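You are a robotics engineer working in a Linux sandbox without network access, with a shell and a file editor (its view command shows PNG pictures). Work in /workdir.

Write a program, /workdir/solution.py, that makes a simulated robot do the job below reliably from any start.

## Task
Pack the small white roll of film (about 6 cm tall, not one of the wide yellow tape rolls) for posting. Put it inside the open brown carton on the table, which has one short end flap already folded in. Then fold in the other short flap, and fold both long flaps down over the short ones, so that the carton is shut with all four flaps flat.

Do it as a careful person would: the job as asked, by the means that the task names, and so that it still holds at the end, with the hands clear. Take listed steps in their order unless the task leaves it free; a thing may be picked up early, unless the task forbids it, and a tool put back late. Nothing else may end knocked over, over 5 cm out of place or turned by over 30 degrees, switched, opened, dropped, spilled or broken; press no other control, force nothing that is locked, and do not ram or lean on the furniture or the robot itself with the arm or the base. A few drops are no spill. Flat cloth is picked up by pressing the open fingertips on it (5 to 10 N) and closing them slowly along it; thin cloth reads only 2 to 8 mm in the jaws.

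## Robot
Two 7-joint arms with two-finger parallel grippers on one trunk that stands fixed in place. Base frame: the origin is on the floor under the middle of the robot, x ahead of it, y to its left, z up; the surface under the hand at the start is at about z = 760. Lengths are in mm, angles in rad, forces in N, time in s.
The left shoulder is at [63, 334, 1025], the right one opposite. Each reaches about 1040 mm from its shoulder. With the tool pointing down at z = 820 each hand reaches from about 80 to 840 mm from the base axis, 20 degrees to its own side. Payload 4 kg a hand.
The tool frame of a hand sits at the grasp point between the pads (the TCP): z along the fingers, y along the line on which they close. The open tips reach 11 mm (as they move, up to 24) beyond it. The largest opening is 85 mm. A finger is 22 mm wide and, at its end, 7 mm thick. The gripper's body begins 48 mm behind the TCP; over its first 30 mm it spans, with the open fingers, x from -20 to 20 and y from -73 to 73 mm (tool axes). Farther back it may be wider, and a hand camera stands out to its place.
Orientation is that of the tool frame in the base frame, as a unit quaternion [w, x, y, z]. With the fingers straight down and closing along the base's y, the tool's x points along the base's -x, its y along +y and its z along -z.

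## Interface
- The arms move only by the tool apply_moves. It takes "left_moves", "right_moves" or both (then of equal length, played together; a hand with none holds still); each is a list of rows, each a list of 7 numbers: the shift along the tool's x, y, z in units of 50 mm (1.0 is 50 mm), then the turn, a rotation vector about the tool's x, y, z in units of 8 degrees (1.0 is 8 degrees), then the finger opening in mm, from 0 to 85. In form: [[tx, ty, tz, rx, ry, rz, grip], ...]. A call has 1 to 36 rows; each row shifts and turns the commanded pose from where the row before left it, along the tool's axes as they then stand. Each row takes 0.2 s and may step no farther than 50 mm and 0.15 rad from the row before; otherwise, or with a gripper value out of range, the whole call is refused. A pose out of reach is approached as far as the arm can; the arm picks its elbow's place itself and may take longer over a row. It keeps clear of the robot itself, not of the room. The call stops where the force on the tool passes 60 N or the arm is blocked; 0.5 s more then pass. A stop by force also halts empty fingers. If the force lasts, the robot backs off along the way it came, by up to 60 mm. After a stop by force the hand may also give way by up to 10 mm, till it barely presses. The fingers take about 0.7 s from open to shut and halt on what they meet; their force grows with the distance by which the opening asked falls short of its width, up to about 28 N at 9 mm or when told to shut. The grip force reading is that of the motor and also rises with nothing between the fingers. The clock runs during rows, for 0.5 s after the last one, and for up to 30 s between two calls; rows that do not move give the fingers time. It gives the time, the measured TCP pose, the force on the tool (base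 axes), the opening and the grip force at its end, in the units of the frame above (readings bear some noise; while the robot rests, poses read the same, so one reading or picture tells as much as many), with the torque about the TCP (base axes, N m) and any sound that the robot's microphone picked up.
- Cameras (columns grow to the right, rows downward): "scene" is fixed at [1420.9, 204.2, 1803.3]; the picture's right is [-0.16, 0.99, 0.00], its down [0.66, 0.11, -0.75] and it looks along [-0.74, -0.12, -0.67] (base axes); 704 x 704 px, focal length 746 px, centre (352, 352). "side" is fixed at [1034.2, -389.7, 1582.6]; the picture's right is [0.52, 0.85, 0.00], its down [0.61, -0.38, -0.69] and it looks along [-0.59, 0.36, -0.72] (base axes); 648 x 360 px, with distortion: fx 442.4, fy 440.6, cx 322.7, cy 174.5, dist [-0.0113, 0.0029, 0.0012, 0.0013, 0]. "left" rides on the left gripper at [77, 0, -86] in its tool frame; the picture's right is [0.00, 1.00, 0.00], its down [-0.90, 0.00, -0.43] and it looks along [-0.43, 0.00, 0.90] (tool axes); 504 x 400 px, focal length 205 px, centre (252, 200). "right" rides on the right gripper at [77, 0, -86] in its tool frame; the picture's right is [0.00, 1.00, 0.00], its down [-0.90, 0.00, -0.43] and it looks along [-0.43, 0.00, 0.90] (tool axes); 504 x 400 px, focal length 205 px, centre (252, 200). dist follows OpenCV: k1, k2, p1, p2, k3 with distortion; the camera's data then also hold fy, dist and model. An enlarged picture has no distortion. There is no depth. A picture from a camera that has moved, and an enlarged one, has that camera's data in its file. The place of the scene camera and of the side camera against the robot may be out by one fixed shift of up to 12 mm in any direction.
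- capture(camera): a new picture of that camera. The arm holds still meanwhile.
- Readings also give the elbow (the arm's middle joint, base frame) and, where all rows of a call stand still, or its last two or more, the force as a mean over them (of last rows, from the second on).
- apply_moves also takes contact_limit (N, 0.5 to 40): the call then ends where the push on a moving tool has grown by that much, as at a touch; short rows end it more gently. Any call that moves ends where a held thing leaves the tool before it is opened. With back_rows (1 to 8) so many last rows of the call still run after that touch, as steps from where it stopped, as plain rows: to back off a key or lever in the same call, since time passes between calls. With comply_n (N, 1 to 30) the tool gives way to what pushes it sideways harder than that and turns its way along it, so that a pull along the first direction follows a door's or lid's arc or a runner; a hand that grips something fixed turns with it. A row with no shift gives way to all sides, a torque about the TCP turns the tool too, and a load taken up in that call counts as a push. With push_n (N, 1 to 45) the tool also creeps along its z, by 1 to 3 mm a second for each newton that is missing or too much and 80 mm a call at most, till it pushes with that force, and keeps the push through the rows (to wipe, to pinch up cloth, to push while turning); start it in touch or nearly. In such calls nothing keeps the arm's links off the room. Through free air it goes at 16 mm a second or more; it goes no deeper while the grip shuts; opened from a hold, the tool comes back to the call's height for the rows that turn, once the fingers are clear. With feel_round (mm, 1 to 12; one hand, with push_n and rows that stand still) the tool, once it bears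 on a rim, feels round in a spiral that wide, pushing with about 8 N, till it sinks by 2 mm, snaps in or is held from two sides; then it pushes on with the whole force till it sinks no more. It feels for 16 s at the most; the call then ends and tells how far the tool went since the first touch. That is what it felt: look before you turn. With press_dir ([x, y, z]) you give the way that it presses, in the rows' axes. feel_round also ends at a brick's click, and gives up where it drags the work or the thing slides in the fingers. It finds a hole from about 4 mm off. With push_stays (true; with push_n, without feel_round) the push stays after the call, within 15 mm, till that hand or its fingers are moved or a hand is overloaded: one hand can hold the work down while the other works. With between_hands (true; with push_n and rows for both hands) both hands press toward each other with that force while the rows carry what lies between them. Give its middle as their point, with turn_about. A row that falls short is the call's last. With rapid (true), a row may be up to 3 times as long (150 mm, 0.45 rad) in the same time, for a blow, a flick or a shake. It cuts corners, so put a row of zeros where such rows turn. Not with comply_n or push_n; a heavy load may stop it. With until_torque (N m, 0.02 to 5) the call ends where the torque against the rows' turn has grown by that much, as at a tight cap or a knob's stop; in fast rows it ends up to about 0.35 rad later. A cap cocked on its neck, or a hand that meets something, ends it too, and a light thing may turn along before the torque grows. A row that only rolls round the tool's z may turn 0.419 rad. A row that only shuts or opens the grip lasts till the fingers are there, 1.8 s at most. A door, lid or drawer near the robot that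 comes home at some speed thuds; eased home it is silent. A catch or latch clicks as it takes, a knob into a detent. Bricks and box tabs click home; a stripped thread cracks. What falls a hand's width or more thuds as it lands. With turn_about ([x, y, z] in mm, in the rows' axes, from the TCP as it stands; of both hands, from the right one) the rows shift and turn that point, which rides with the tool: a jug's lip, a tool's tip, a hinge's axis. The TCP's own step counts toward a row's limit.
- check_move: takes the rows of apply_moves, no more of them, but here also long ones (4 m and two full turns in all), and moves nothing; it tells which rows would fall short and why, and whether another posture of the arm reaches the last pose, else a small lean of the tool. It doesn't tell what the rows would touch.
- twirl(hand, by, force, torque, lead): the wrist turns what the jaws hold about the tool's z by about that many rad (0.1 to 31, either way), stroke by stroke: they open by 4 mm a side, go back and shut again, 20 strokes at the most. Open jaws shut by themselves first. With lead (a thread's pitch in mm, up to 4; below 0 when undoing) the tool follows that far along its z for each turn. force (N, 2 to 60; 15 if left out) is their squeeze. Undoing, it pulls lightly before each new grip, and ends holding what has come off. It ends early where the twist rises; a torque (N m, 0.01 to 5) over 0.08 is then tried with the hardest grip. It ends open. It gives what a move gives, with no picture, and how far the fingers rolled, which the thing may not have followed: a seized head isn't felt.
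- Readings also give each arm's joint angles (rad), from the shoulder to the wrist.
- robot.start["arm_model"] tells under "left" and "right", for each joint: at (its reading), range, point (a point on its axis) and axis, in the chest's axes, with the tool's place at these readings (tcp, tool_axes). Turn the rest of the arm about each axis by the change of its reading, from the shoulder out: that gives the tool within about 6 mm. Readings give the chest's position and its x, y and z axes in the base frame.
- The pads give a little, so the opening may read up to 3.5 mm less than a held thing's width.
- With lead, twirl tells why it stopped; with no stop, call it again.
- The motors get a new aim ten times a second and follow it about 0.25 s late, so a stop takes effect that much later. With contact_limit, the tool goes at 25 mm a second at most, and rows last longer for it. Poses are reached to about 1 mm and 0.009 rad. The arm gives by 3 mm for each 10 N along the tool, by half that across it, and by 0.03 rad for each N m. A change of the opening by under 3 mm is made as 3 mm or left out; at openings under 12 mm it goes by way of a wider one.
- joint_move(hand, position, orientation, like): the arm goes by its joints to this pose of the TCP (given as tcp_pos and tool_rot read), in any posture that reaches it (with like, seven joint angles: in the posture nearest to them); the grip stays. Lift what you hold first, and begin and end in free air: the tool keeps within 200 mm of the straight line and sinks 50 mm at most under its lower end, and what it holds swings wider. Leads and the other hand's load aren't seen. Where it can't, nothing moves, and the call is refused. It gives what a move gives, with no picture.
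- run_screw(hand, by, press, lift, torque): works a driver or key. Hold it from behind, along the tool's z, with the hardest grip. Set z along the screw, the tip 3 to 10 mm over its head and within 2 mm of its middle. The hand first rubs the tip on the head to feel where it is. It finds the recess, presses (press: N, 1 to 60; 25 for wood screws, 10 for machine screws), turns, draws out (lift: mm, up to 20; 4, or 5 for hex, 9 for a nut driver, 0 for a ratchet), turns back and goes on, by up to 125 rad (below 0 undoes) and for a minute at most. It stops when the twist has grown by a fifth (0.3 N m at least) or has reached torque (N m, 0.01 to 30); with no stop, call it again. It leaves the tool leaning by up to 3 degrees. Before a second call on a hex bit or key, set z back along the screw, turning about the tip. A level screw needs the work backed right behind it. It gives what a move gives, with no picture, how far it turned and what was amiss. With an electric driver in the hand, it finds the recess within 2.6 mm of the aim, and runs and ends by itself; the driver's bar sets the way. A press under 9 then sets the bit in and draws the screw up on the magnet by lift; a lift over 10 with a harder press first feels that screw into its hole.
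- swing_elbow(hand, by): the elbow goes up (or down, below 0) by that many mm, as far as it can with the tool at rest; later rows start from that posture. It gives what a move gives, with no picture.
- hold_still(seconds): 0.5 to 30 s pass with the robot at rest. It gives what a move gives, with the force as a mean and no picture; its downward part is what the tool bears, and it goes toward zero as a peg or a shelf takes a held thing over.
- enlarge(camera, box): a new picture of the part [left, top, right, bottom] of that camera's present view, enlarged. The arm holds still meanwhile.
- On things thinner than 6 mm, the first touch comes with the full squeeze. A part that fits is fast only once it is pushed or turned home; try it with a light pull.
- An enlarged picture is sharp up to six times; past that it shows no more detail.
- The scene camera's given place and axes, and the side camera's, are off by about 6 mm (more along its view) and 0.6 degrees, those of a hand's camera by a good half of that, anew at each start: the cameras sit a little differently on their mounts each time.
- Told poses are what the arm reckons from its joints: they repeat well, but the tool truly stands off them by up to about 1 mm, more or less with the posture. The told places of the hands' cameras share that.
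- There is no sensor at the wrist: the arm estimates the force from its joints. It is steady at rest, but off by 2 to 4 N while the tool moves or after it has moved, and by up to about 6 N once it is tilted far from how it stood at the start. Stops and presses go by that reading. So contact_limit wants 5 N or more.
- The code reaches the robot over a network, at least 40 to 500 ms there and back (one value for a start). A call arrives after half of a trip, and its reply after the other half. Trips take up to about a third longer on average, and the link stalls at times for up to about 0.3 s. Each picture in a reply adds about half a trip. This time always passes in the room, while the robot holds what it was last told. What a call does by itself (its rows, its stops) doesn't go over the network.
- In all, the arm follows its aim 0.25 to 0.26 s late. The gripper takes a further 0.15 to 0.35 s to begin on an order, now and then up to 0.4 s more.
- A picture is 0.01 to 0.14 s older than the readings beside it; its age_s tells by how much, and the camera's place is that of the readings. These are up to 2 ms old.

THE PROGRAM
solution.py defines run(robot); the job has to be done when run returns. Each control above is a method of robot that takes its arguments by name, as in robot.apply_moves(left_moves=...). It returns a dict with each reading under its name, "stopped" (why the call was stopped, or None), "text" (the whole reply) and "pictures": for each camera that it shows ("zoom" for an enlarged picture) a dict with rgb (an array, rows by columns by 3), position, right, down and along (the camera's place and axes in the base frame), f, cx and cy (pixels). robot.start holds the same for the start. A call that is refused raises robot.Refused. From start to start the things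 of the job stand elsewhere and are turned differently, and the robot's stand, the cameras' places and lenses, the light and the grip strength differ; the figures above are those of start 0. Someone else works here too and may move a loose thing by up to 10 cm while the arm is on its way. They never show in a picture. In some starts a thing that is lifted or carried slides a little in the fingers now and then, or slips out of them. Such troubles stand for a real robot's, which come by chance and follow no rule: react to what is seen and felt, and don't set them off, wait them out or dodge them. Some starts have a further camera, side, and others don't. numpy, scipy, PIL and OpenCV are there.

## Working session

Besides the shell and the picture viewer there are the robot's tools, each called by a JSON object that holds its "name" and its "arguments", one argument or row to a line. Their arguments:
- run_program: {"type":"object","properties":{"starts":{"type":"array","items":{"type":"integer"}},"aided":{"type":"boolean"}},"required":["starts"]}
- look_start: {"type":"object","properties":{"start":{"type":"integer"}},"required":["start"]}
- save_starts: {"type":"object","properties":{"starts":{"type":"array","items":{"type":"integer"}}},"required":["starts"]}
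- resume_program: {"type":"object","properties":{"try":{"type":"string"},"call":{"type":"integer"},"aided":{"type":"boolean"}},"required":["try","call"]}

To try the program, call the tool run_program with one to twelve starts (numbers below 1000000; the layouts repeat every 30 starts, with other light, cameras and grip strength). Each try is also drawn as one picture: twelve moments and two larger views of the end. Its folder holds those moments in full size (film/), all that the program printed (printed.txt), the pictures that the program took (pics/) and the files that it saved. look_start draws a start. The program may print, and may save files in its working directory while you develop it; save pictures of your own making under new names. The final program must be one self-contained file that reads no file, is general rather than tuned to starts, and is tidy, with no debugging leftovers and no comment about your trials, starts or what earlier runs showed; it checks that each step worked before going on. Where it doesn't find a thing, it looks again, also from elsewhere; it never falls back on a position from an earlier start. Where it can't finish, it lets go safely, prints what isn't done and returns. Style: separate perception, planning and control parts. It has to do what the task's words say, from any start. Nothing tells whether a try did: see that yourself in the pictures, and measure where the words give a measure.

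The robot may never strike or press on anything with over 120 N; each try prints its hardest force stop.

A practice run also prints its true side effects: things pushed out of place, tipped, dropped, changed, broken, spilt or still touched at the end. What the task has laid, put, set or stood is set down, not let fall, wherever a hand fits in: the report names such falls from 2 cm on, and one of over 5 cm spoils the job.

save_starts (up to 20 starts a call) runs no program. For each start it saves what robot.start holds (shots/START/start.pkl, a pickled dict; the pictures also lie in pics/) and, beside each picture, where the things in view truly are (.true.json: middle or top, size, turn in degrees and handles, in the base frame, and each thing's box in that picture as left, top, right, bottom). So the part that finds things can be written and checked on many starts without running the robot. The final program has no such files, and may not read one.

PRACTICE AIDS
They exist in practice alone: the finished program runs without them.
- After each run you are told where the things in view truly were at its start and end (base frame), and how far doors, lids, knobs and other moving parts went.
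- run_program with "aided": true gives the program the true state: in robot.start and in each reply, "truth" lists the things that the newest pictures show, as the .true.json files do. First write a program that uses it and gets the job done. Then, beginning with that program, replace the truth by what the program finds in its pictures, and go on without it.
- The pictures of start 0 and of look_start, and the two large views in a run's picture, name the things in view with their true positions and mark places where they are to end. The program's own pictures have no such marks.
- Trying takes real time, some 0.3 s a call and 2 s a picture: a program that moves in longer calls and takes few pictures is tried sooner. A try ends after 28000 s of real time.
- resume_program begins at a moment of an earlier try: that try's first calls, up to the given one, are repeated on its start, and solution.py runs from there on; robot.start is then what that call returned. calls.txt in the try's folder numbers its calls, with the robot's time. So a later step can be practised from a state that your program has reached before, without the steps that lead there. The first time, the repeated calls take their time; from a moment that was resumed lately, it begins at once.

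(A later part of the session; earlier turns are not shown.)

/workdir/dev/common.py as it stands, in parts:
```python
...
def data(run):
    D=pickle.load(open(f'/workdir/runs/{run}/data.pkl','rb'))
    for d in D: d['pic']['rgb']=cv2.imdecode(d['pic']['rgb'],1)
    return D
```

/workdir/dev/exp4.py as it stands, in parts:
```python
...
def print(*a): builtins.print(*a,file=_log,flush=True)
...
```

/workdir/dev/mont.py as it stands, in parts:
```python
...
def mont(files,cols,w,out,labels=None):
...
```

```bash
cd /workdir/dev; ls -la; cat p1_base.py p2_view.py
```

```text
total 15532
drwxr-xr-x 2 agent agent    4096 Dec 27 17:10 .
drwxr-xr-x 7 agent agent    4096 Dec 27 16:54 ..
-rw-r--r-- 1 agent agent 2811191 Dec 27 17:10 a.png
-rw-r--r-- 1 agent agent     565 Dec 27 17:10 common.py
-rw-r--r-- 1 agent agent    2212 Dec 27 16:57 exp2.py
-rw-r--r-- 1 agent agent    3911 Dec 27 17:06 exp3.py
-rw-r--r-- 1 agent agent    3704 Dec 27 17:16 exp4.py
-rw-r--r-- 1 agent agent    1986 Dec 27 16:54 lib0.py
-rw-r--r-- 1 agent agent 4401260 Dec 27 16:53 m_scene0.png
-rw-r--r-- 1 agent agent 4346119 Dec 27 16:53 m_scene12.png
-rw-r--r-- 1 agent agent 4262475 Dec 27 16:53 m_scene24.png
-rw-r--r-- 1 agent agent     690 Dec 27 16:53 mont.py
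-rw-r--r-- 1 agent agent    9247 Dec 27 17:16 p1_base.py
-rw-r--r-- 1 agent agent    2016 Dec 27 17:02 p2_view.py
-rw-r--r-- 1 agent agent    8174 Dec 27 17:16 p3_plan.py
-rw-r--r-- 1 agent agent    4064 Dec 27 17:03 p4_ctl.py
-rw-r--r-- 1 agent agent     725 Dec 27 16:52 sum.py
-rw-r--r-- 1 agent agent     502 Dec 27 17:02 tortho.py
-rw-r--r-- 1 agent agent    1309 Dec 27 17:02 tplan.py
"""Pack the roll of film into the carton and fold the carton shut.

The hand that reaches the roll takes it; if that hand is not the one that works on the carton,
the roll is passed on by way of a bare spot on the table. The flaps are pushed over with the
shut fingertips, along the arc about their creases.

Lengths are in mm, angles in rad, all in the robot's base frame unless said otherwise.
"""
from dataclasses import dataclass, field, replace

import cv2
import numpy as np
from scipy import ndimage, optimize
from scipy.spatial.transform import Rotation

UP = np.array([0.0, 0.0, 1.0])
TABLE_Z = 760.0
HANDS = ("left", "right")


class Unfinished(Exception):
    """A step could not be done."""


# ======================================================================================
# Models: the carton, the roll, the hand and the arm
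# ======================================================================================

def level(angle):
    """The level unit vector with this bearing."""
    return np.array([np.cos(angle), np.sin(angle), 0.0])


def bearing(vector):
    return float(np.arctan2(vector[1], vector[0]))


def at_height(point, z):
    return np.array([point[0], point[1], z], float)


def apart(a, b):
    """The level distance between two points."""
    return float(np.hypot(a[0] - b[0], a[1] - b[1]))


def turn(axis, angle):
    return Rotation.from_rotvec(np.asarray(axis, float) * angle).as_matrix()


FLAT = -np.pi / 2
OPEN_END, SHUT_END, SIDE_A, SIDE_B = "open end", "shut end", "side A", "side B"


@dataclass(frozen=True)
class Flap:
    """A flap; its angle is 0 when it stands upright and FLAT when it is folded in."""
    hinge: np.ndarray
    outward: np.ndarray
    width: float
    angle: float
    LENGTH = 121.0

    def span(self, angle):
        """The direction from the crease to the free edge."""
        return self.outward * np.sin(angle) + UP * np.cos(angle)

    def face(self, angle):
        """The normal of the outer face."""
        return self.outward * np.cos(angle) - UP * np.sin(angle)

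    def corners(self):
        half = np.cross(UP, self.outward) * self.width / 2
        edge = self.hinge + self.span(self.angle) * self.LENGTH
        return np.array([self.hinge - half, self.hinge + half, edge + half, edge - half])


@dataclass(frozen=True)
class Carton:
    """The carton; its yaw points to the end whose flap is folded in from the start."""
    x: float
    y: float
    yaw: float
    angles: dict = field(default_factory=lambda: {OPEN_END: 0.1, SIDE_A: 0.1, SIDE_B: 0.1, SHUT_END: FLAT})
    LENGTH, WIDTH, HEIGHT, BOARD, FLOOR = 308.0, 248.0, 72.0, 4.0, 6.0

    def point(self, along=0.0, across=0.0, z=TABLE_Z):
        return np.array([self.x, self.y, z]) + level(self.yaw) * along + level(self.yaw + np.pi / 2) * across

    def local(self, point):
        """How far a point lies from the middle, along and across."""
        offset = np.asarray(point)[..., :2] - [self.x, self.y]
        return offset @ level(self.yaw)[:2], offset @ level(self.yaw + np.pi / 2)[:2]

    def distance(self, point):
        """The level distance of points from the carton's footprint."""
        along, across = self.local(point)
        return np.hypot(np.maximum(abs(along) - self.LENGTH / 2, 0), np.maximum(abs(across) - self.WIDTH / 2, 0))

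    def flap(self, name):
        quarter = (SHUT_END, SIDE_A, OPEN_END, SIDE_B).index(name)
        outward = level(self.yaw + quarter * np.pi / 2)
        if name in (OPEN_END, SHUT_END):
            depth, width, z = self.LENGTH, self.WIDTH - 2 * self.BOARD, self.HEIGHT
        else:
            depth, width, z = self.WIDTH, self.LENGTH, self.HEIGHT + self.BOARD + 1
        hinge = self.point(z=TABLE_Z + z) + outward * (depth - self.BOARD) / 2
        return Flap(hinge, outward, width, self.angles[name])

    def folded(self, name, angle=FLAT):
        return replace(self, angles={**self.angles, name: angle})

    def panels(self, without=None):
        """The corners of the floor, the walls and the flaps."""
        foot = np.array([self.point(a * self.LENGTH / 2, b * self.WIDTH / 2)
                         for a, b in ((1, 1), (-1, 1), (-1, -1), (1, -1))])
        rim = foot + UP * (self.HEIGHT + self.BOARD)
        walls = [np.array([foot[i - 1], foot[i], rim[i], rim[i - 1]]) for i in range(4)]
        return [foot] + walls + [self.flap(name).corners() for name in self.angles if name != without]

    def surface(self, without=None):
        """Points that cover the walls and the flaps."""
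        points = []
        for a, b, _, d in self.panels(without)[1:]:
            s, t = (np.linspace(0, 1, int(np.linalg.norm(side) / 14) + 2) for side in (b - a, d - a))
            points.append((a + s[:, None, None] * (b - a) + t[None, :, None] * (d - a)).reshape(-1, 3))
        return np.vstack(points)


@dataclass(frozen=True)
class Roll:
    """The roll of film: its middle, and its axis (UP while it stands)."""
    centre: np.ndarray
    axis: np.ndarray
    RADIUS, BORE, HEIGHT = 28.7, 12.0, 62.0

    @property
    def stands(self):
        return self.axis[2] > 0.7

    @property
    def foot(self):
        """The height of what it rests on."""
        return self.centre[2] - (self.HEIGHT / 2 if self.stands else self.RADIUS)


@dataclass(frozen=True)
class Pose:
    """A pose of the tool; the columns of `axes` are its x, y and z."""
    place: np.ndarray
    axes: np.ndarray

    def shifted(self, shift):
        return Pose(self.place + shift, self.axes)

    def at_height(self, z):
        return Pose(at_height(self.place, z), self.axes)


def pointing_down(heading, lean=0.0, towards=0.0):
    """Tool axes with the camera's side towards `heading` and the fingers leaning `towards`."""
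    x = level(heading)
    return turn(level(towards - np.pi / 2), lean) @ np.column_stack([x, np.cross(-UP, x), -UP])


OPEN_WIDTH = 85.0
SHUT_TIP = np.array([11.0, 7.0, 24.0])      # half the size of the shut fingertips, and their reach


def hand_boxes(opening):
    """Boxes about the fingertips, their links, the body, the camera and the wrist (tool frame)."""
    tips, links = opening / 2 + 9, opening / 2 + 31
    reach = SHUT_TIP[2] - 13 * (opening / OPEN_WIDTH) ** 2
    return np.array([[[-11, -tips, reach - 38], [11, tips, reach]],
                     [[-20, -links, -48], [20, links, reach - 38]],
                     [[-20, -max(links, 62), -78], [20, max(links, 62), -48]],
                     [[-40, -68, -145], [40, 68, -78]],
                     [[30, -25, -125], [104, 25, -62]],
                     [[-48, -48, -340], [85, 48, -145]]], float)


def clearance(pose, opening, points):
    """How near the hand comes to any of the points."""
    local = (points - pose.place) @ pose.axes
    boxes = hand_boxes(opening)
    outside = np.maximum(np.maximum(boxes[:, None, 0] - local, local - boxes[:, None, 1]), 0)
    return float(np.sqrt((outside ** 2).sum(axis=2).min(initial=1e6)))


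class ArmModel:
    """An arm with its elbow kept up, for which the joint angles follow in closed form."""

    def __init__(self, model, chest):
        frame, origin, points, axes = np.eye(3), np.zeros(3), [], []
        for axis, point, angle in zip(np.array(model["axis"]), np.array(model["point"]), model["at"]):
            points.append(frame @ point + origin)
            axes.append(frame @ axis)
            undo = turn(axis / np.linalg.norm(axis), -angle)
            frame, origin = frame @ undo, origin + frame @ (point - undo @ point)
        self.signs = np.sign([axis[1] + axis[2] for axis in axes])
        self.shoulder = np.array(chest) + at_height(points[0], points[1][2])
        self.upper, self.fore = points[3][2] - points[1][2], points[5][2] - points[3][2]
        self.hand = (frame @ model["tcp"] + origin)[2] - points[5][2]
        self.zero_axes = frame @ np.array(model["tool_axes"]).T
        self.limits = np.array(model["range"])

    def towards(self, point):
        return bearing(point - self.shoulder)

    def joints(self, pose):
        """The joint angles for a pose; the arm is stretched towards one that is out of reach."""
        reach = pose.place - self.hand * pose.axes[:, 2] - self.shoulder
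        a, b = self.upper, self.fore
        c = np.clip(np.linalg.norm(reach), a - b + 1e-3, a + b - 1e-3)
        elbow = np.pi - np.arccos((a * a + b * b - c * c) / (2 * a * b))
        pitch = np.arctan2(np.hypot(*reach[:2]), reach[2]) - np.arccos((a * a + c * c - b * b) / (2 * a * c))
        forearm = turn(UP, bearing(reach)) @ turn([0, 1, 0], pitch + elbow)
        m = forearm.T @ pose.axes @ self.zero_axes.T
        wrist = [np.arctan2(m[1, 2], m[0, 2]), np.arccos(np.clip(m[2, 2], -1, 1)), np.arctan2(m[2, 1], -m[2, 0])]
        return self.signs * np.array([bearing(reach), pitch, 0.0, elbow, *wrist])

    def slack(self, pose):
        """How far the joints stay from their limits and from a straight elbow or wrist; below 0 is too near."""
        q = self.joints(pose)
        room = np.minimum(q - self.limits[:, 0], self.limits[:, 1] - q) - [0.3, 0.2, 0, 0.08, 1.4, 0.06, 0.3]
        return float(min(room.min(), q[3] - 0.42, q[5] - 0.3))

    def reaches(self, poses):
        return all(self.slack(pose) > 0 for pose in poses)

# ======================================================================================
# Perception
# ======================================================================================

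class View:
    """A picture together with its camera."""

    def __init__(self, picture):
        self.rgb = np.ascontiguousarray(picture["rgb"], dtype=np.uint8)
        self.height, self.width = self.rgb.shape[:2]
        self.place = np.array(picture["position"], float)
        self.axes = np.column_stack([picture["right"], picture["down"], picture["along"]])
        self.focal = np.array([picture["f"], picture.get("fy", picture["f"])], float)
        self.middle = np.array([picture["cx"], picture["cy"]], float) - 0.5
        self.distortion = picture.get("dist")

    def project(self, points):
        local = (np.asarray(points) - self.place) @ self.axes
        flat = np.clip(local[..., :2] / np.maximum(local[..., 2:], 1.0), -4, 4)
        if self.distortion is not None:
            k1, k2, p1, p2, k3 = self.distortion
            x, y = flat[..., 0], flat[..., 1]
            r2 = np.minimum(x * x + y * y, 1.5)
            gain = 1 + r2 * (k1 + r2 * (k2 + r2 * k3))
            flat = np.stack([x * gain + 2 * p1 * x * y + p2 * (r2 + 2 * x * x),
                             y * gain + 2 * p2 * x * y + p1 * (r2 + 2 * y * y)], axis=-1)
        return flat * self.focal + self.middle

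    def on_level(self, pixel, z):
        """The point at height z that shows at a pixel."""
        ray = self.axes @ [*((np.asarray(pixel) - self.middle) / self.focal), 1.0]
        return self.place + ray * (z - self.place[2]) / min(ray[2], -1e-3)

    def sample(self, image, points, outside=np.nan):
        """The values of an image of this view at points given as rows by columns by 3."""
        pixels = self.project(points).astype(np.float32)
        return cv2.remap(image, pixels[..., 0], pixels[..., 1], cv2.INTER_LINEAR,
                         borderMode=cv2.BORDER_CONSTANT, borderValue=(outside,) * 4)
```

```bash
cd /workdir/dev; cat p3_plan.py p4_ctl.py
```

```text
# ======================================================================================
# Planning: grasps, places to set the roll down, and the strokes that fold the flaps
# ======================================================================================

TRAVEL_Z = 1080.0           # the hands travel this high, well over the standing flaps
GRIP_DEPTH = 16.0           # the TCP lies this far under the roll's top
RELEASE_WIDTH = 76.0
LEANS = np.radians([0, 8, 16, 24, 32, 40, 48, 56])


def grasp_pose(roll, axes):
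    rise = Roll.HEIGHT / 2 - GRIP_DEPTH if roll.stands else 3.0
    return Pose(roll.centre + UP * rise, axes)


def heights(pose, top, count=4):
    return [pose.at_height(z) for z in np.linspace(pose.place[2], top, count)]


def grasp_axes(roll, outward):
    """Tool axes that fit the roll, the plainest first."""
    options = []
    for lean in (*LEANS, *-LEANS[1:4]):
        cost = lean if lean >= 0 else 0.7 - lean
        if roll.stands:
            options += [(cost + 0.35 * abs(offset), pointing_down(outward + offset, lean, outward + offset))
                        for offset in np.radians(np.arange(-150, 151, 15))]
            continue
        for quarter in range(4):
            for skew in (0.0, 0.22, -0.22):
                heading = bearing(roll.axis) + quarter * np.pi / 2 + skew
                offset = np.arccos(np.cos(heading - outward))
                for cant in (0.0, 0.25, -0.25) if quarter % 2 == 0 else (0.0,):
                    axes = turn(level(heading), cant) @ pointing_down(heading, lean, heading)
                    options.append((cost + 0.35 * offset + 3 * abs(skew) + 1.5 * abs(cant), axes))
    return [axes for _, axes in sorted(options, key=lambda option: option[0])]


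def grasps(arm, roll, carton, count=12):
    """Grasps from above that an arm can make on the roll, the plainest first; tight ones come last."""
    obstacles = carton.surface()
    obstacles = obstacles[np.linalg.norm(obstacles - roll.centre, axis=1) < 400]
    roomy, tight = [], []
    for axes in grasp_axes(roll, arm.towards(roll.centre)):
        grasp = grasp_pose(roll, axes)
        way = heights(grasp, grasp.place[2] + 180, 6)
        if arm.reaches(way[::5]):
            room = min(clearance(pose, OPEN_WIDTH, obstacles) for pose in way)
            (roomy if room > 12 else tight).append((room, grasp))
        if len(roomy) == count:
            break
    tight.sort(key=lambda option: -option[0])
    return [grasp for room, grasp in roomy + tight if room > 0][:count]


def moved_grasp(grasp, roll, foot, by):
    """Where the hand is once the roll rests on the point `foot`, turned about the upright `by`."""
    spin = turn(UP, by)
    return Pose(foot + spin @ (grasp.place - at_height(roll.centre, roll.foot)), spin @ grasp.axes)


def plan_into_carton(arm, grasp, roll, carton, least_room):
    """The roomiest pose in which the hand sets the roll on the carton's floor, or None."""
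    obstacles = carton.surface()
    radius = Roll.RADIUS if roll.stands else np.hypot(Roll.RADIUS, Roll.HEIGHT / 2)
    walls = np.array([Carton.LENGTH, Carton.WIDTH]) / 2 - Carton.BOARD
    best, best_score = None, -np.inf
    for along in (-30, -55, -80):
        for across in (0, 25, -25, 50, -50):
            foot = carton.point(along, across, TABLE_Z + Carton.FLOOR)
            roll_room = min(walls[0] + along, walls[0] - Flap.LENGTH - along, walls[1] - abs(across)) - radius
            for offset in np.radians([0, 20, -20, 45, -45, 75, -75]):
                pose = moved_grasp(grasp, roll, foot, arm.towards(foot) + offset - bearing(grasp.axes[:, 0]))
                way = heights(pose, TRAVEL_Z, 6)
                if min(roll_room, 40) - 3 * abs(offset) <= best_score or not arm.reaches(way):
                    continue
                room = min(roll_room, 40, *(clearance(p, RELEASE_WIDTH, obstacles) for p in way[:4]))
                if room >= least_room and room - 3 * abs(offset) > best_score:
                    best, best_score = pose, room - 3 * abs(offset)
    return best


def plan_packing(arm, roll, carton, least_room=22.0):
    """A grasp with which an arm can take the roll and set it into the carton, or None."""
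    tried = []
    for grasp in grasps(arm, roll, carton):
        steepness = round(-grasp.axes[2, 2], 3)
        if steepness not in tried:
            tried.append(steepness)
            if plan_into_carton(arm, grasp, roll, carton, least_room) is not None:
                return grasp
    return None


def plan_onto_table(arm, grasp, roll, spot, carton):
    """The pose in which the hand sets the roll on a spot of the table, or None."""
    obstacles = carton.surface()
    for offset in np.radians([0, 25, -25, 50, -50]):
        pose = moved_grasp(grasp, roll, spot, arm.towards(spot) + offset - bearing(grasp.axes[:, 0]))
        way = heights(pose, TRAVEL_Z)
        if arm.reaches(way) and min(clearance(p, OPEN_WIDTH, obstacles) for p in way) > 30:
            return pose
    return None


def plan_relay(giver, taker, roll, spots, carton):
    """A grasp, and the first of the spots from which the other arm can pack the roll, or None."""
    options = grasps(giver, roll, carton)
    for spot in spots:
        grasp = next((g for g in options if plan_onto_table(giver, g, roll, spot, carton) is not None), None)
        there = Roll(spot + UP * (roll.centre[2] - roll.foot), roll.axis)
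        if grasp is not None and plan_packing(taker, there, carton) is not None:
            return grasp, spot
    return None


def fingertip_on(flap, angle, axes, radius):
    """The pose in which the shut fingertips touch the flap's outer face when it stands at `angle`."""
    face = flap.face(angle)
    offset = Carton.BOARD / 2 + abs(face @ axes[:, :2]) @ SHUT_TIP[:2]
    return Pose(flap.hinge + flap.span(angle) * radius + face * offset - axes[:, 2] * SHUT_TIP[2], axes)


def plan_fold(arm, carton, name):
    """The poses along which the fingertips push a flap from behind it to just short of flat, or None."""
    flap = carton.flap(name)
    others, everything = carton.surface(without=name), carton.surface()
    outward = arm.towards(flap.hinge)
    best, best_score = None, -np.inf
    for lean in LEANS:
        for offset in np.radians([0, 25, -25, 50, -50, 75, -75]):
            axes = pointing_down(outward + offset, lean, outward)
            for lead in (35, 50, 65, 80):
                cost = 20 * lean + 4 * abs(offset) + lead / 20
                if 25 - cost <= best_score:
                    continue
                arc = np.linspace([flap.angle, Flap.LENGTH - 17], [FLAT + 0.09, Flap.LENGTH - 30], 12)
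                stroke = [fingertip_on(flap, angle, axes, radius) for angle, radius in arc]
                stroke.insert(0, stroke[0].shifted(flap.face(min(flap.angle, 0.0)) * lead))
                way_in, way_out = heights(stroke[0], TRAVEL_Z), heights(stroke[-1], TRAVEL_Z)
                if not arm.reaches(way_in + stroke[::2] + way_out):
                    continue
                room = min(25, *(clearance(pose, 0, everything) for pose in way_in),
                           *(clearance(pose, 0, others) for pose in stroke[:-1:2] + way_out[1:]))
                if room > 6 and room - cost > best_score:
                    best, best_score = stroke, room - cost
    return best


def look_pose(arm, target, distance):
    """A pose from which the hand's camera looks at a point from above, as steeply as the arm can."""
    outward = arm.towards(target)
    for lean in np.radians([16, 24, 32, 40, 48, 8, 0, 56, 64]):
        for back in (0.0, 0.25, 0.5, 0.8):
            sight = UP * distance - level(outward) * distance * back
            axes = pointing_down(outward, lean, outward)
            pose = Pose(target + sight - axes @ [77.0, 0.0, -86.0], axes)
            if back <= lean and arm.slack(pose) > 0:
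                return pose
    return None


def rest_pose(arm):
    """A pose on the arm's own side, out of the other arm's and the cameras' way."""
    outward = np.sign(arm.shoulder[1]) * 0.9
    return Pose(at_height(arm.shoulder + level(outward) * 360, 1180), pointing_down(outward, 0.2, outward))

# ======================================================================================
# Control
# ======================================================================================

class Hand:
    """The motions of one arm and its gripper."""

    def __init__(self, robot, readings, side):
        self.robot, self.readings, self.side = robot, readings, side
        self.arm = ArmModel(robot.start["arm_model"][side], robot.start["chest position"])
        self.opening = OPEN_WIDTH

    @property
    def pose(self):
        w, x, y, z = self.readings[self.side + "_tool_rot"]
        return Pose(np.array(self.readings[self.side + "_tcp_pos"], float),
                    Rotation.from_quat([x, y, z, w]).as_matrix())

    @property
    def width(self):
        return self.readings[self.side + "_width"]

    def is_at(self, pose, within):
        here = self.pose
        twist = Rotation.from_matrix(here.axes.T @ pose.axes).magnitude()
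        return np.linalg.norm(here.place - pose.place) < within and twist < 0.02 + within / 200

    def _apply(self, rows, **options):
        """Play rows; returns why they were stopped, or None."""
        for first in range(0, len(rows), 36):
            reply = self.robot.apply_moves(**{self.side + "_moves": rows[first:first + 36]}, **options)
            self.readings.update(reply)
            if reply["stopped"]:
                return reply["stopped"]
        return None

    def follow(self, poses, step=30.0, **options):
        """Go through poses along straight lines; returns why the hand was stopped, or None."""
        rows, here = [], self.pose
        for goal in poses:
            twist = Rotation.from_matrix(here.axes.T @ goal.axes).as_rotvec()
            count = int(max(np.linalg.norm(goal.place - here.place) / step, np.linalg.norm(twist) / 0.11)) + 1
            shift, axes = (goal.place - here.place) / count, here.axes
            for _ in range(count):
                rows.append([*map(float, shift @ axes / 50), *map(float, np.degrees(twist) / 8 / count), self.opening])
                axes = axes @ turn(twist, 1 / count)
            here = goal
        return self._apply(rows, **options)

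    def go(self, poses, step=30.0, within=4.0):
        """Go through poses in free air; returns whether the hand got to the last."""
        stopped = self.follow(poses, step)
        if not stopped and not self.is_at(poses[-1], within) and self.is_at(poses[-1], 25):
            stopped = self.follow(poses[-1:], 10)
        return not stopped and self.is_at(poses[-1], within + 3)

    def feel(self, pose, step=5.0):
        """Go slowly towards a pose; returns whether something stopped the hand on the way."""
        return bool(self.follow([pose], step, contact_limit=7.0))

    def grip(self, opening):
        self.opening = float(opening)
        self._apply([[0.0] * 6 + [self.opening]] * 2)

    def rise(self, z=TRAVEL_Z):
        """Go straight up, as far towards z as the arm reaches."""
        way = [pose for pose in heights(self.pose, z, 12)[1:] if self.arm.slack(pose) > -0.1]
        if way and self.pose.place[2] < z - 10:
            self.follow(way[-1:])

    def travel(self, pose):
        """Take the empty hand to a pose by way of the travelling height, with the elbow up."""
        self.rise()
        above = pose.at_height(max(pose.place[2], TRAVEL_Z))
        if self.arm.slack(above) < -0.05:
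            above = look_pose(self.arm, at_height(pose.place, TABLE_Z), 420) or rest_pose(self.arm)
        x, y, z, w = Rotation.from_matrix(above.axes).as_quat().tolist()
        self.readings.update(self.robot.joint_move(hand=self.side, position=above.place.tolist(),
                                                   orientation=[w, x, y, z], like=self.arm.joints(above).tolist()))
        if not (self.is_at(pose, 4) or self.go([pose])):
            raise Unfinished(f"the {self.side} hand did not get to {pose.place.round()}")

    def rest(self):
        if not self.is_at(rest_pose(self.arm), 20):
            self.travel(rest_pose(self.arm))
```

```bash
cd /workdir/dev; cat exp3.py common.py mont.py; cat exp4.py
```

```text
import pickle,builtins
_log=open('log.txt','w')
def print(*a): builtins.print(*a,file=_log,flush=True)
class Spy:
    def __init__(s,r): s.r=r;s.start=r.start;s.Refused=r.Refused;s.truth={};s.n=0;s.tag='start';s.data=[];s.note(r.start,'start',{})
    def note(s,o,name,kw):
        now={t['name']:t for t in o.get('truth',[]) or []};s.truth.update(now)
        r=now.get('white film roll')
        if name in('apply_moves','joint_move'):
            h=kw.get('hand') or ('left' if 'left_moves' in kw else 'right')
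            print(' ',s.n,name[:5],o['time_s'],h,o[h+'_tcp_pos'],'w',o[h+'_width'],o[h+'_finger_force'],'|',r and (r['centre'],r['tilt']),o['stopped'] and o['stopped'][:90],[l for l in o['text'].split('\n') if not l.startswith(('left','right','chest','time','stopped'))] or '')
        for c,p in (o.get('pictures') or {}).items(): s.data.append(dict(n=s.n,cam=kw.get('camera',c),pic={**p,'rgb':cv2.imencode('.png',p['rgb'])[1]},truth=dict(s.truth),fresh=list(now),tag=getattr(s,'tag','')))
    def __getattr__(s,name):
        def f(**kw):
            s.n+=1;o=getattr(s.r,name)(**kw);s.note(o,name,kw);return o
        return f
def run(robot):
    robot=Spy(robot)
    try: job(robot)
    finally: pickle.dump(robot.data,open('data.pkl','wb'))
def job(robot):
    rd=dict(robot.start);H={h:Hand(robot,rd,h) for h in HANDS}
    def pic(c,tag): robot.tag=tag;robot.capture(camera=c)
    def fixed(tag):
        for c in robot.start['pictures']:
            if c not in HANDS: pic(c,tag)
    def carton():
        c=robot.truth['mailer carton'];return Carton(*c['centre'][:2],np.radians(c['yaw']))
    def roll():
        t=robot.truth['white film roll'];print('ROLL',t)
        return Roll(np.array(t['centre']),UP if t['tilt']<30 or t['tilt']>150 else level(np.radians(t['yaw'])))
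    for h in H.values(): h.rest()
    fixed('survey');K=carton()
    R=H['right'];R.travel(look_pose(R.arm,K.point(z=830),400));pic('right','carton');R.rest()
    for attempt in range(8):
        r=roll();K=carton();spot=None
        h=H['right'];g=plan_packing(h.arm,r,K)
        if g is None:
            h=H['left'];pad=np.array(robot.truth['dispatch pad']['centre']) if 'dispatch pad' in robot.truth else np.array([520,0,760.])
            spots=[at_height(pad+[150,y,0],760) for y in(-120,-80,-40,0)];spots=[p for p in spots if K.distance(p)>90]
            g,spot=plan_relay(h.arm,R.arm,r,spots,K)
        for o in H.values():
            if o is not h: o.rest()
        h.grip(85);h.travel(g.shifted(UP*170));pic(h.side,'hover')
        if np.linalg.norm(roll().centre-r.centre)>5: print('MOVED1');continue
        h.go([g.shifted(UP*55)]);pic(h.side,'pre')
        if np.linalg.norm(roll().centre-r.centre)>5: print('MOVED2');continue
        h.feel(g);pic(h.side,'around')
        if np.linalg.norm(roll().centre-r.centre)>5: print('MOVED3');continue
        h.grip(40);pic(h.side,'held')
        K=carton()
        P=plan_onto_table(h.arm,g,r,spot,K) if spot is not None else plan_into_carton(h.arm,g,r,K,10)
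        z=g.place[2]+100 if spot is not None else 1040
        ok=h.go([g.at_height(z)]) and h.go([P.at_height(z)])
        pic(h.side,'over')
        ok=ok and h.go([P.shifted(UP*25)])
        if not ok or h.width<50:
            print('LOST');pic(h.side,'lost0');robot.hold_still(seconds=3);h.rise();pic(h.side,'lost');h.grip(85);h.rest();fixed('lost');continue
        h.feel(P.shifted(-UP*10),3);h.grip(RELEASE_WIDTH);h.go([h.pose.shifted(UP*100)]);pic(h.side,'released');h.rise();pic(h.side,'released2')
        if spot is None: break
        h.rest();fixed('relay')
    K=carton()
    for n in(OPEN_END,SIDE_A,SIDE_B):
        st=plan_fold(R.arm,K,n);R.grip(0);R.travel(st[0]);R.follow(st[1:],20)
        R.feel(st[-1].shifted(-UP*16),{OPEN_END:1,SIDE_A:1.5,SIDE_B:2}[n]);R.rise();K=K.folded(n)
        R.travel(look_pose(R.arm,K.point(z=830),400));pic('right',n)
    R.rest();fixed('end')
import pickle,json,glob,time,sys,os
sys.path.insert(0,'/workdir/dev')
from mont import mont
def load(s):
    th={}
    for f in glob.glob(f'/workdir/shots/{s}/pics/*.true.json'):
        for t in json.load(open(f))['things']: th[t['name']]=t
    return pickle.load(open(f'/workdir/shots/{s}/start.pkl','rb')),th
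def src(*n): return ''.join(open(f'/workdir/dev/{x}.py').read() for x in n)
import cv2,numpy as np
def data(run):
    D=pickle.load(open(f'/workdir/runs/{run}/data.pkl','rb'))
    for d in D: d['pic']['rgb']=cv2.imdecode(d['pic']['rgb'],1)
    return D
import cv2,numpy as np,sys
def mont(files,cols,w,out,labels=None):
    ims=[]
    for i,f in enumerate(files):
        im=cv2.imread(f) if isinstance(f,str) else f
        im=cv2.resize(im,(w,int(im.shape[0]*w/im.shape[1])),interpolation=cv2.INTER_AREA)
        cv2.putText(im,str(labels[i] if labels else i),(5,20),0,0.7,(0,255,255),2)
        ims.append(im)
    h=max(i.shape[0] for i in ims)
    ims=[np.pad(i,((0,h-i.shape[0]),(0,0),(0,0))) for i in ims]
    while len(ims)%cols: ims.append(ims[0]*0)
    cv2.imwrite(out,np.vstack([np.hstack(ims[i:i+cols]) for i in range(0,len(ims),cols)]))
if __name__=='__main__':
    mont(sys.argv[4:],int(sys.argv[2]),int(sys.argv[3]),sys.argv[1])
import pickle,builtins
_log=open('log.txt','w')
def print(*a): builtins.print(*a,file=_log,flush=True)
class Spy:
    def __init__(s,r): s.r=r;s.start=r.start;s.Refused=r.Refused;s.truth={};s.n=0;s.tag='start';s.data=[];s.note(r.start,'start',{})
    def note(s,o,name,kw):
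        now={t['name']:t for t in o.get('truth',[]) or []};s.truth.update(now)
        r=now.get('white film roll')
        if name in('apply_moves','joint_move'):
            h=kw.get('hand') or ('left' if 'left_moves' in kw else 'right')
            print(' ',s.n,name[:5],o['time_s'],h,o[h+'_tcp_pos'],'w',o[h+'_width'],o[h+'_finger_force'],'|',r and (r['centre'],r['tilt']),o['stopped'] and o['stopped'][:90],[l for l in o['text'].split('\n') if not l.startswith(('left','right','chest','time','stopped'))] or '')
        for c,p in (o.get('pictures') or {}).items(): s.data.append(dict(n=s.n,cam=kw.get('camera',c),pic={**p,'rgb':cv2.imencode('.png',p['rgb'])[1]},truth=dict(s.truth),fresh=list(now),tag=getattr(s,'tag','')))
    def __getattr__(s,name):
        def f(**kw):
            s.n+=1;o=getattr(s.r,name)(**kw);s.note(o,name,kw);return o
        return f
def run(robot):
    robot=Spy(robot)
    try: job(robot)
    finally: pickle.dump(robot.data,open('data.pkl','wb'))
def job(robot):
    rd=dict(robot.start);H={h:Hand(robot,rd,h) for h in HANDS}
    def pic(c,tag): robot.tag=tag;robot.capture(camera=c)
    def fixed(tag):
        for c in robot.start['pictures']:
            if c not in HANDS: pic(c,tag)
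    def carton():
        c=robot.truth['mailer carton'];return Carton(*c['centre'][:2],np.radians(c['yaw']))
    def roll():
        t=robot.truth['white film roll'];print('ROLL',t)
        return Roll(np.array(t['centre']),UP if t['tilt']<30 or t['tilt']>150 else level(np.radians(t['yaw']+90)))
    for h in H.values(): h.rest()
    fixed('survey');K=carton()
    rng=np.random.default_rng(int(abs(K.x*7+K.y)))
    goals=[]
    for i in range(9):
        r=roll();K=carton()
        opts=[(apart(h.arm.shoulder,r.centre),n,next(iter(grasps(h.arm,r,K)),None)) for n,h in H.items()]
        opts=sorted([o for o in opts if o[2] is not None],key=lambda o:o[0])
        if not opts or r.centre[2]<700: print('no grasp');break
        h=H[opts[0][1]];g=opts[0][2]
        for o in H.values():
            if o is not h: o.rest()
        h.grip(85)
        lp=look_pose(h.arm,r.centre+[*rng.normal(0,70,2),0],400)
        if lp: h.travel(lp);pic(h.side,'search')
        e=np.array([*rng.normal(0,8,2),0])
        h.travel(g.shifted(UP*170+e));pic(h.side,'hover');h.go([g.shifted(UP*60+e/3)]);pic(h.side,'pre');h.go([g.shifted(UP*50)]);h.feel(g);pic(h.side,'around');h.grip(40);pic(h.side,'held')
        if h.width<50: print('miss');h.grip(85);h.rise();continue
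        for t in range(300):
            p=np.array([rng.uniform(480,850),rng.uniform(-450,350),760.])
            if h.side=='right' and i>=5 and t<100: p=K.point(rng.choice([-60,90]),rng.uniform(-30,30));p[2]=766 if K.local(p)[0]<0 else 834
            elif K.distance(p)<100 or (p[0]<740 and p[1]>20): continue
            az=h.arm.towards(p);lean0=np.arccos(-g.axes[2,2])
            if K.distance(p)==0: P=Pose(p+UP*75,pointing_down(az,0.05,az))
            else: P=Pose(p+UP*rng.uniform(90,130),turn(level(az),rng.choice([-1,1])*(0.9 if r.stands else 0.1))@pointing_down(az+rng.uniform(-.3,.3),lean0,az))
            if h.arm.reaches(heights(P,1040)) and min(clearance(q,80,K.surface()) for q in heights(P,1040,8))>10: break
        else: P=g.shifted(UP*60)
        h.go([g.at_height(1040)]);h.go([P.at_height(1040)]);pic(h.side,'over');h.go([P]);h.grip(85);robot.hold_still(seconds=3);h.rise();pic(h.side,'lost');h.rest();fixed('lost')
```

```bash
cd /workdir/dev; cat > t1.py <<'E'
from common import *
D=data('006_start10')
print([(d['cam'],d['tag']) for d in D])
mont([d['pic']['rgb'][...,::-1].copy() for d in D[:20]],5,400,'a.png',[d['cam']+' '+d['tag'] for d in D[:20]])
print(json.dumps(D[0]['truth'],indent=0)[:3000])
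E
python t1.py
```

```text
[('scene', 'start'), ('right', 'start'), ('left', 'start'), ('side', 'start'), ('scene', 'survey'), ('side', 'survey'), ('right', 'carton'), ('left', 'hover'), ('left', 'pre'), ('left', 'around'), ('left', 'held'), ('left', 'over'), ('left', 'lost0'), ('left', 'lost'), ('scene', 'lost'), ('side', 'lost'), ('right', 'hover'), ('right', 'pre'), ('right', 'around'), ('right', 'held'), ('right', 'over'), ('right', 'released'), ('right', 'released2'), ('right', 'open end'), ('right', 'side A'), ('right', 'side B'), ('scene', 'end'), ('side', 'end')]
{
"white film roll": {
"name": "white film roll",
"centre": [
828.0,
215.0,
792.0
],
"size": [
58.0,
57.0,
62.0
],
"yaw": -90.0,
"tilt": 0,
"foot_top_z": [
761.0,
823.0
]
},
"mailer carton": {
"name": "mailer carton",
"centre": [
503.0,
-357.0,
796.0
],
"size": [
308.0,
248.0,
72.0
],
"yaw": -93.0,
"tilt": 0,
"foot_top_z": [
760.0,
832.0
]
},
"mailer carton left flap": {
"name": "mailer carton left flap",
"centre": [
512.0,
-198.0,
893.0
],
"handles": [
[
513.0,
-191.0,
948.0
]
],
"moves": "turns",
"axis": [
-1.0,
0.06,
0.0
],
"pivot": [
512.0,
-205.0,
832.0
],
"now": 7.0,
"shut_open": [
-90.0,
60.0
]
},
"mailer carton front flap": {
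"name": "mailer carton front flap",
"centre": [
375.0,
-349.0,
897.0
],
"handles": [
[
369.0,
-349.0,
952.0
]
],
"moves": "turns",
"axis": [
-0.06,
-1.0,
0.0
],
"pivot": [
381.0,
-350.0,
837.0
],
"now": 6.0,
"shut_open": [
-90.0,
60.0
]
},
"mailer carton back flap": {
"name": "mailer carton back flap",
"centre": [
629.0,
-364.0,
898.0
],
"handles": [
[
633.0,
-365.0,
952.0
]
],
"moves": "turns",
"axis": [
0.06,
1.0,
0.0
],
"pivot": [
625.0,
-364.0,
837.0
],
"now": 4.0,
"shut_open": [
-90.0,
60.0
]
},
"mailer carton right flap": {
"name": "mailer carton right flap",
"centre": [
498.0,
-448.0,
832.0
],
"handles": [
[
501.0,
-393.0,
832.0
]
],
"moves": "turns",
"axis": [
1.0,
-0.06,
0.0
],
"pivot": [
494.0,
-509.0,
832.0
],
"now": -90.0,
"shut_open": [
-90.0,
60.0
]
},
"yellow parcel tape": {
"name": "yellow parcel tape",
"centre": [
486.0,
234.0,
784.0
],
"size": [
104.0,
101.0,
48.0
],
"yaw": -90.0,
"tilt": 0,
"foot_top_z": [
760.0,
808.0
]
},
"white ballpoint pen": {
"name": "white ballpoint pen",
"centre": [
532.0,
291.0,
766.0
],
"size": [
9.0,
138.0,
11.0
],
"yaw": -93.0,
"tilt": 0,
"foot_top_z": [
760.0,
771.0
]
},
"black divider board": {
"name": "black divider board",
"centre": [
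622.0,
197.0,
835.0
],
"size": [
92.0,
226.0,
3.0
],
"yaw": -111.0,
"tilt": 0,
"foot_top_z": [
834.0,
837.0
]
},
"mat grip pack": {
"name": "mat grip pack",
"centre": [
619.0,
235.0,
776.0
],
"size": [
42.0,
100.0,
8.0
],
"yaw": -93.0,
"tilt": 0,
"foot_top_z": [
772.0,
780.0
]
},
"amber parcel tape": {
"name": "amber parcel tape",
"centre": [
468.0,
129.0,
782.0
],
"size": [
100.0,
98.0,
45.0
],
"yaw": -90.0,
"tilt": 0,
"foot_top_z": [
760.0,
805.0
]
}
}
```

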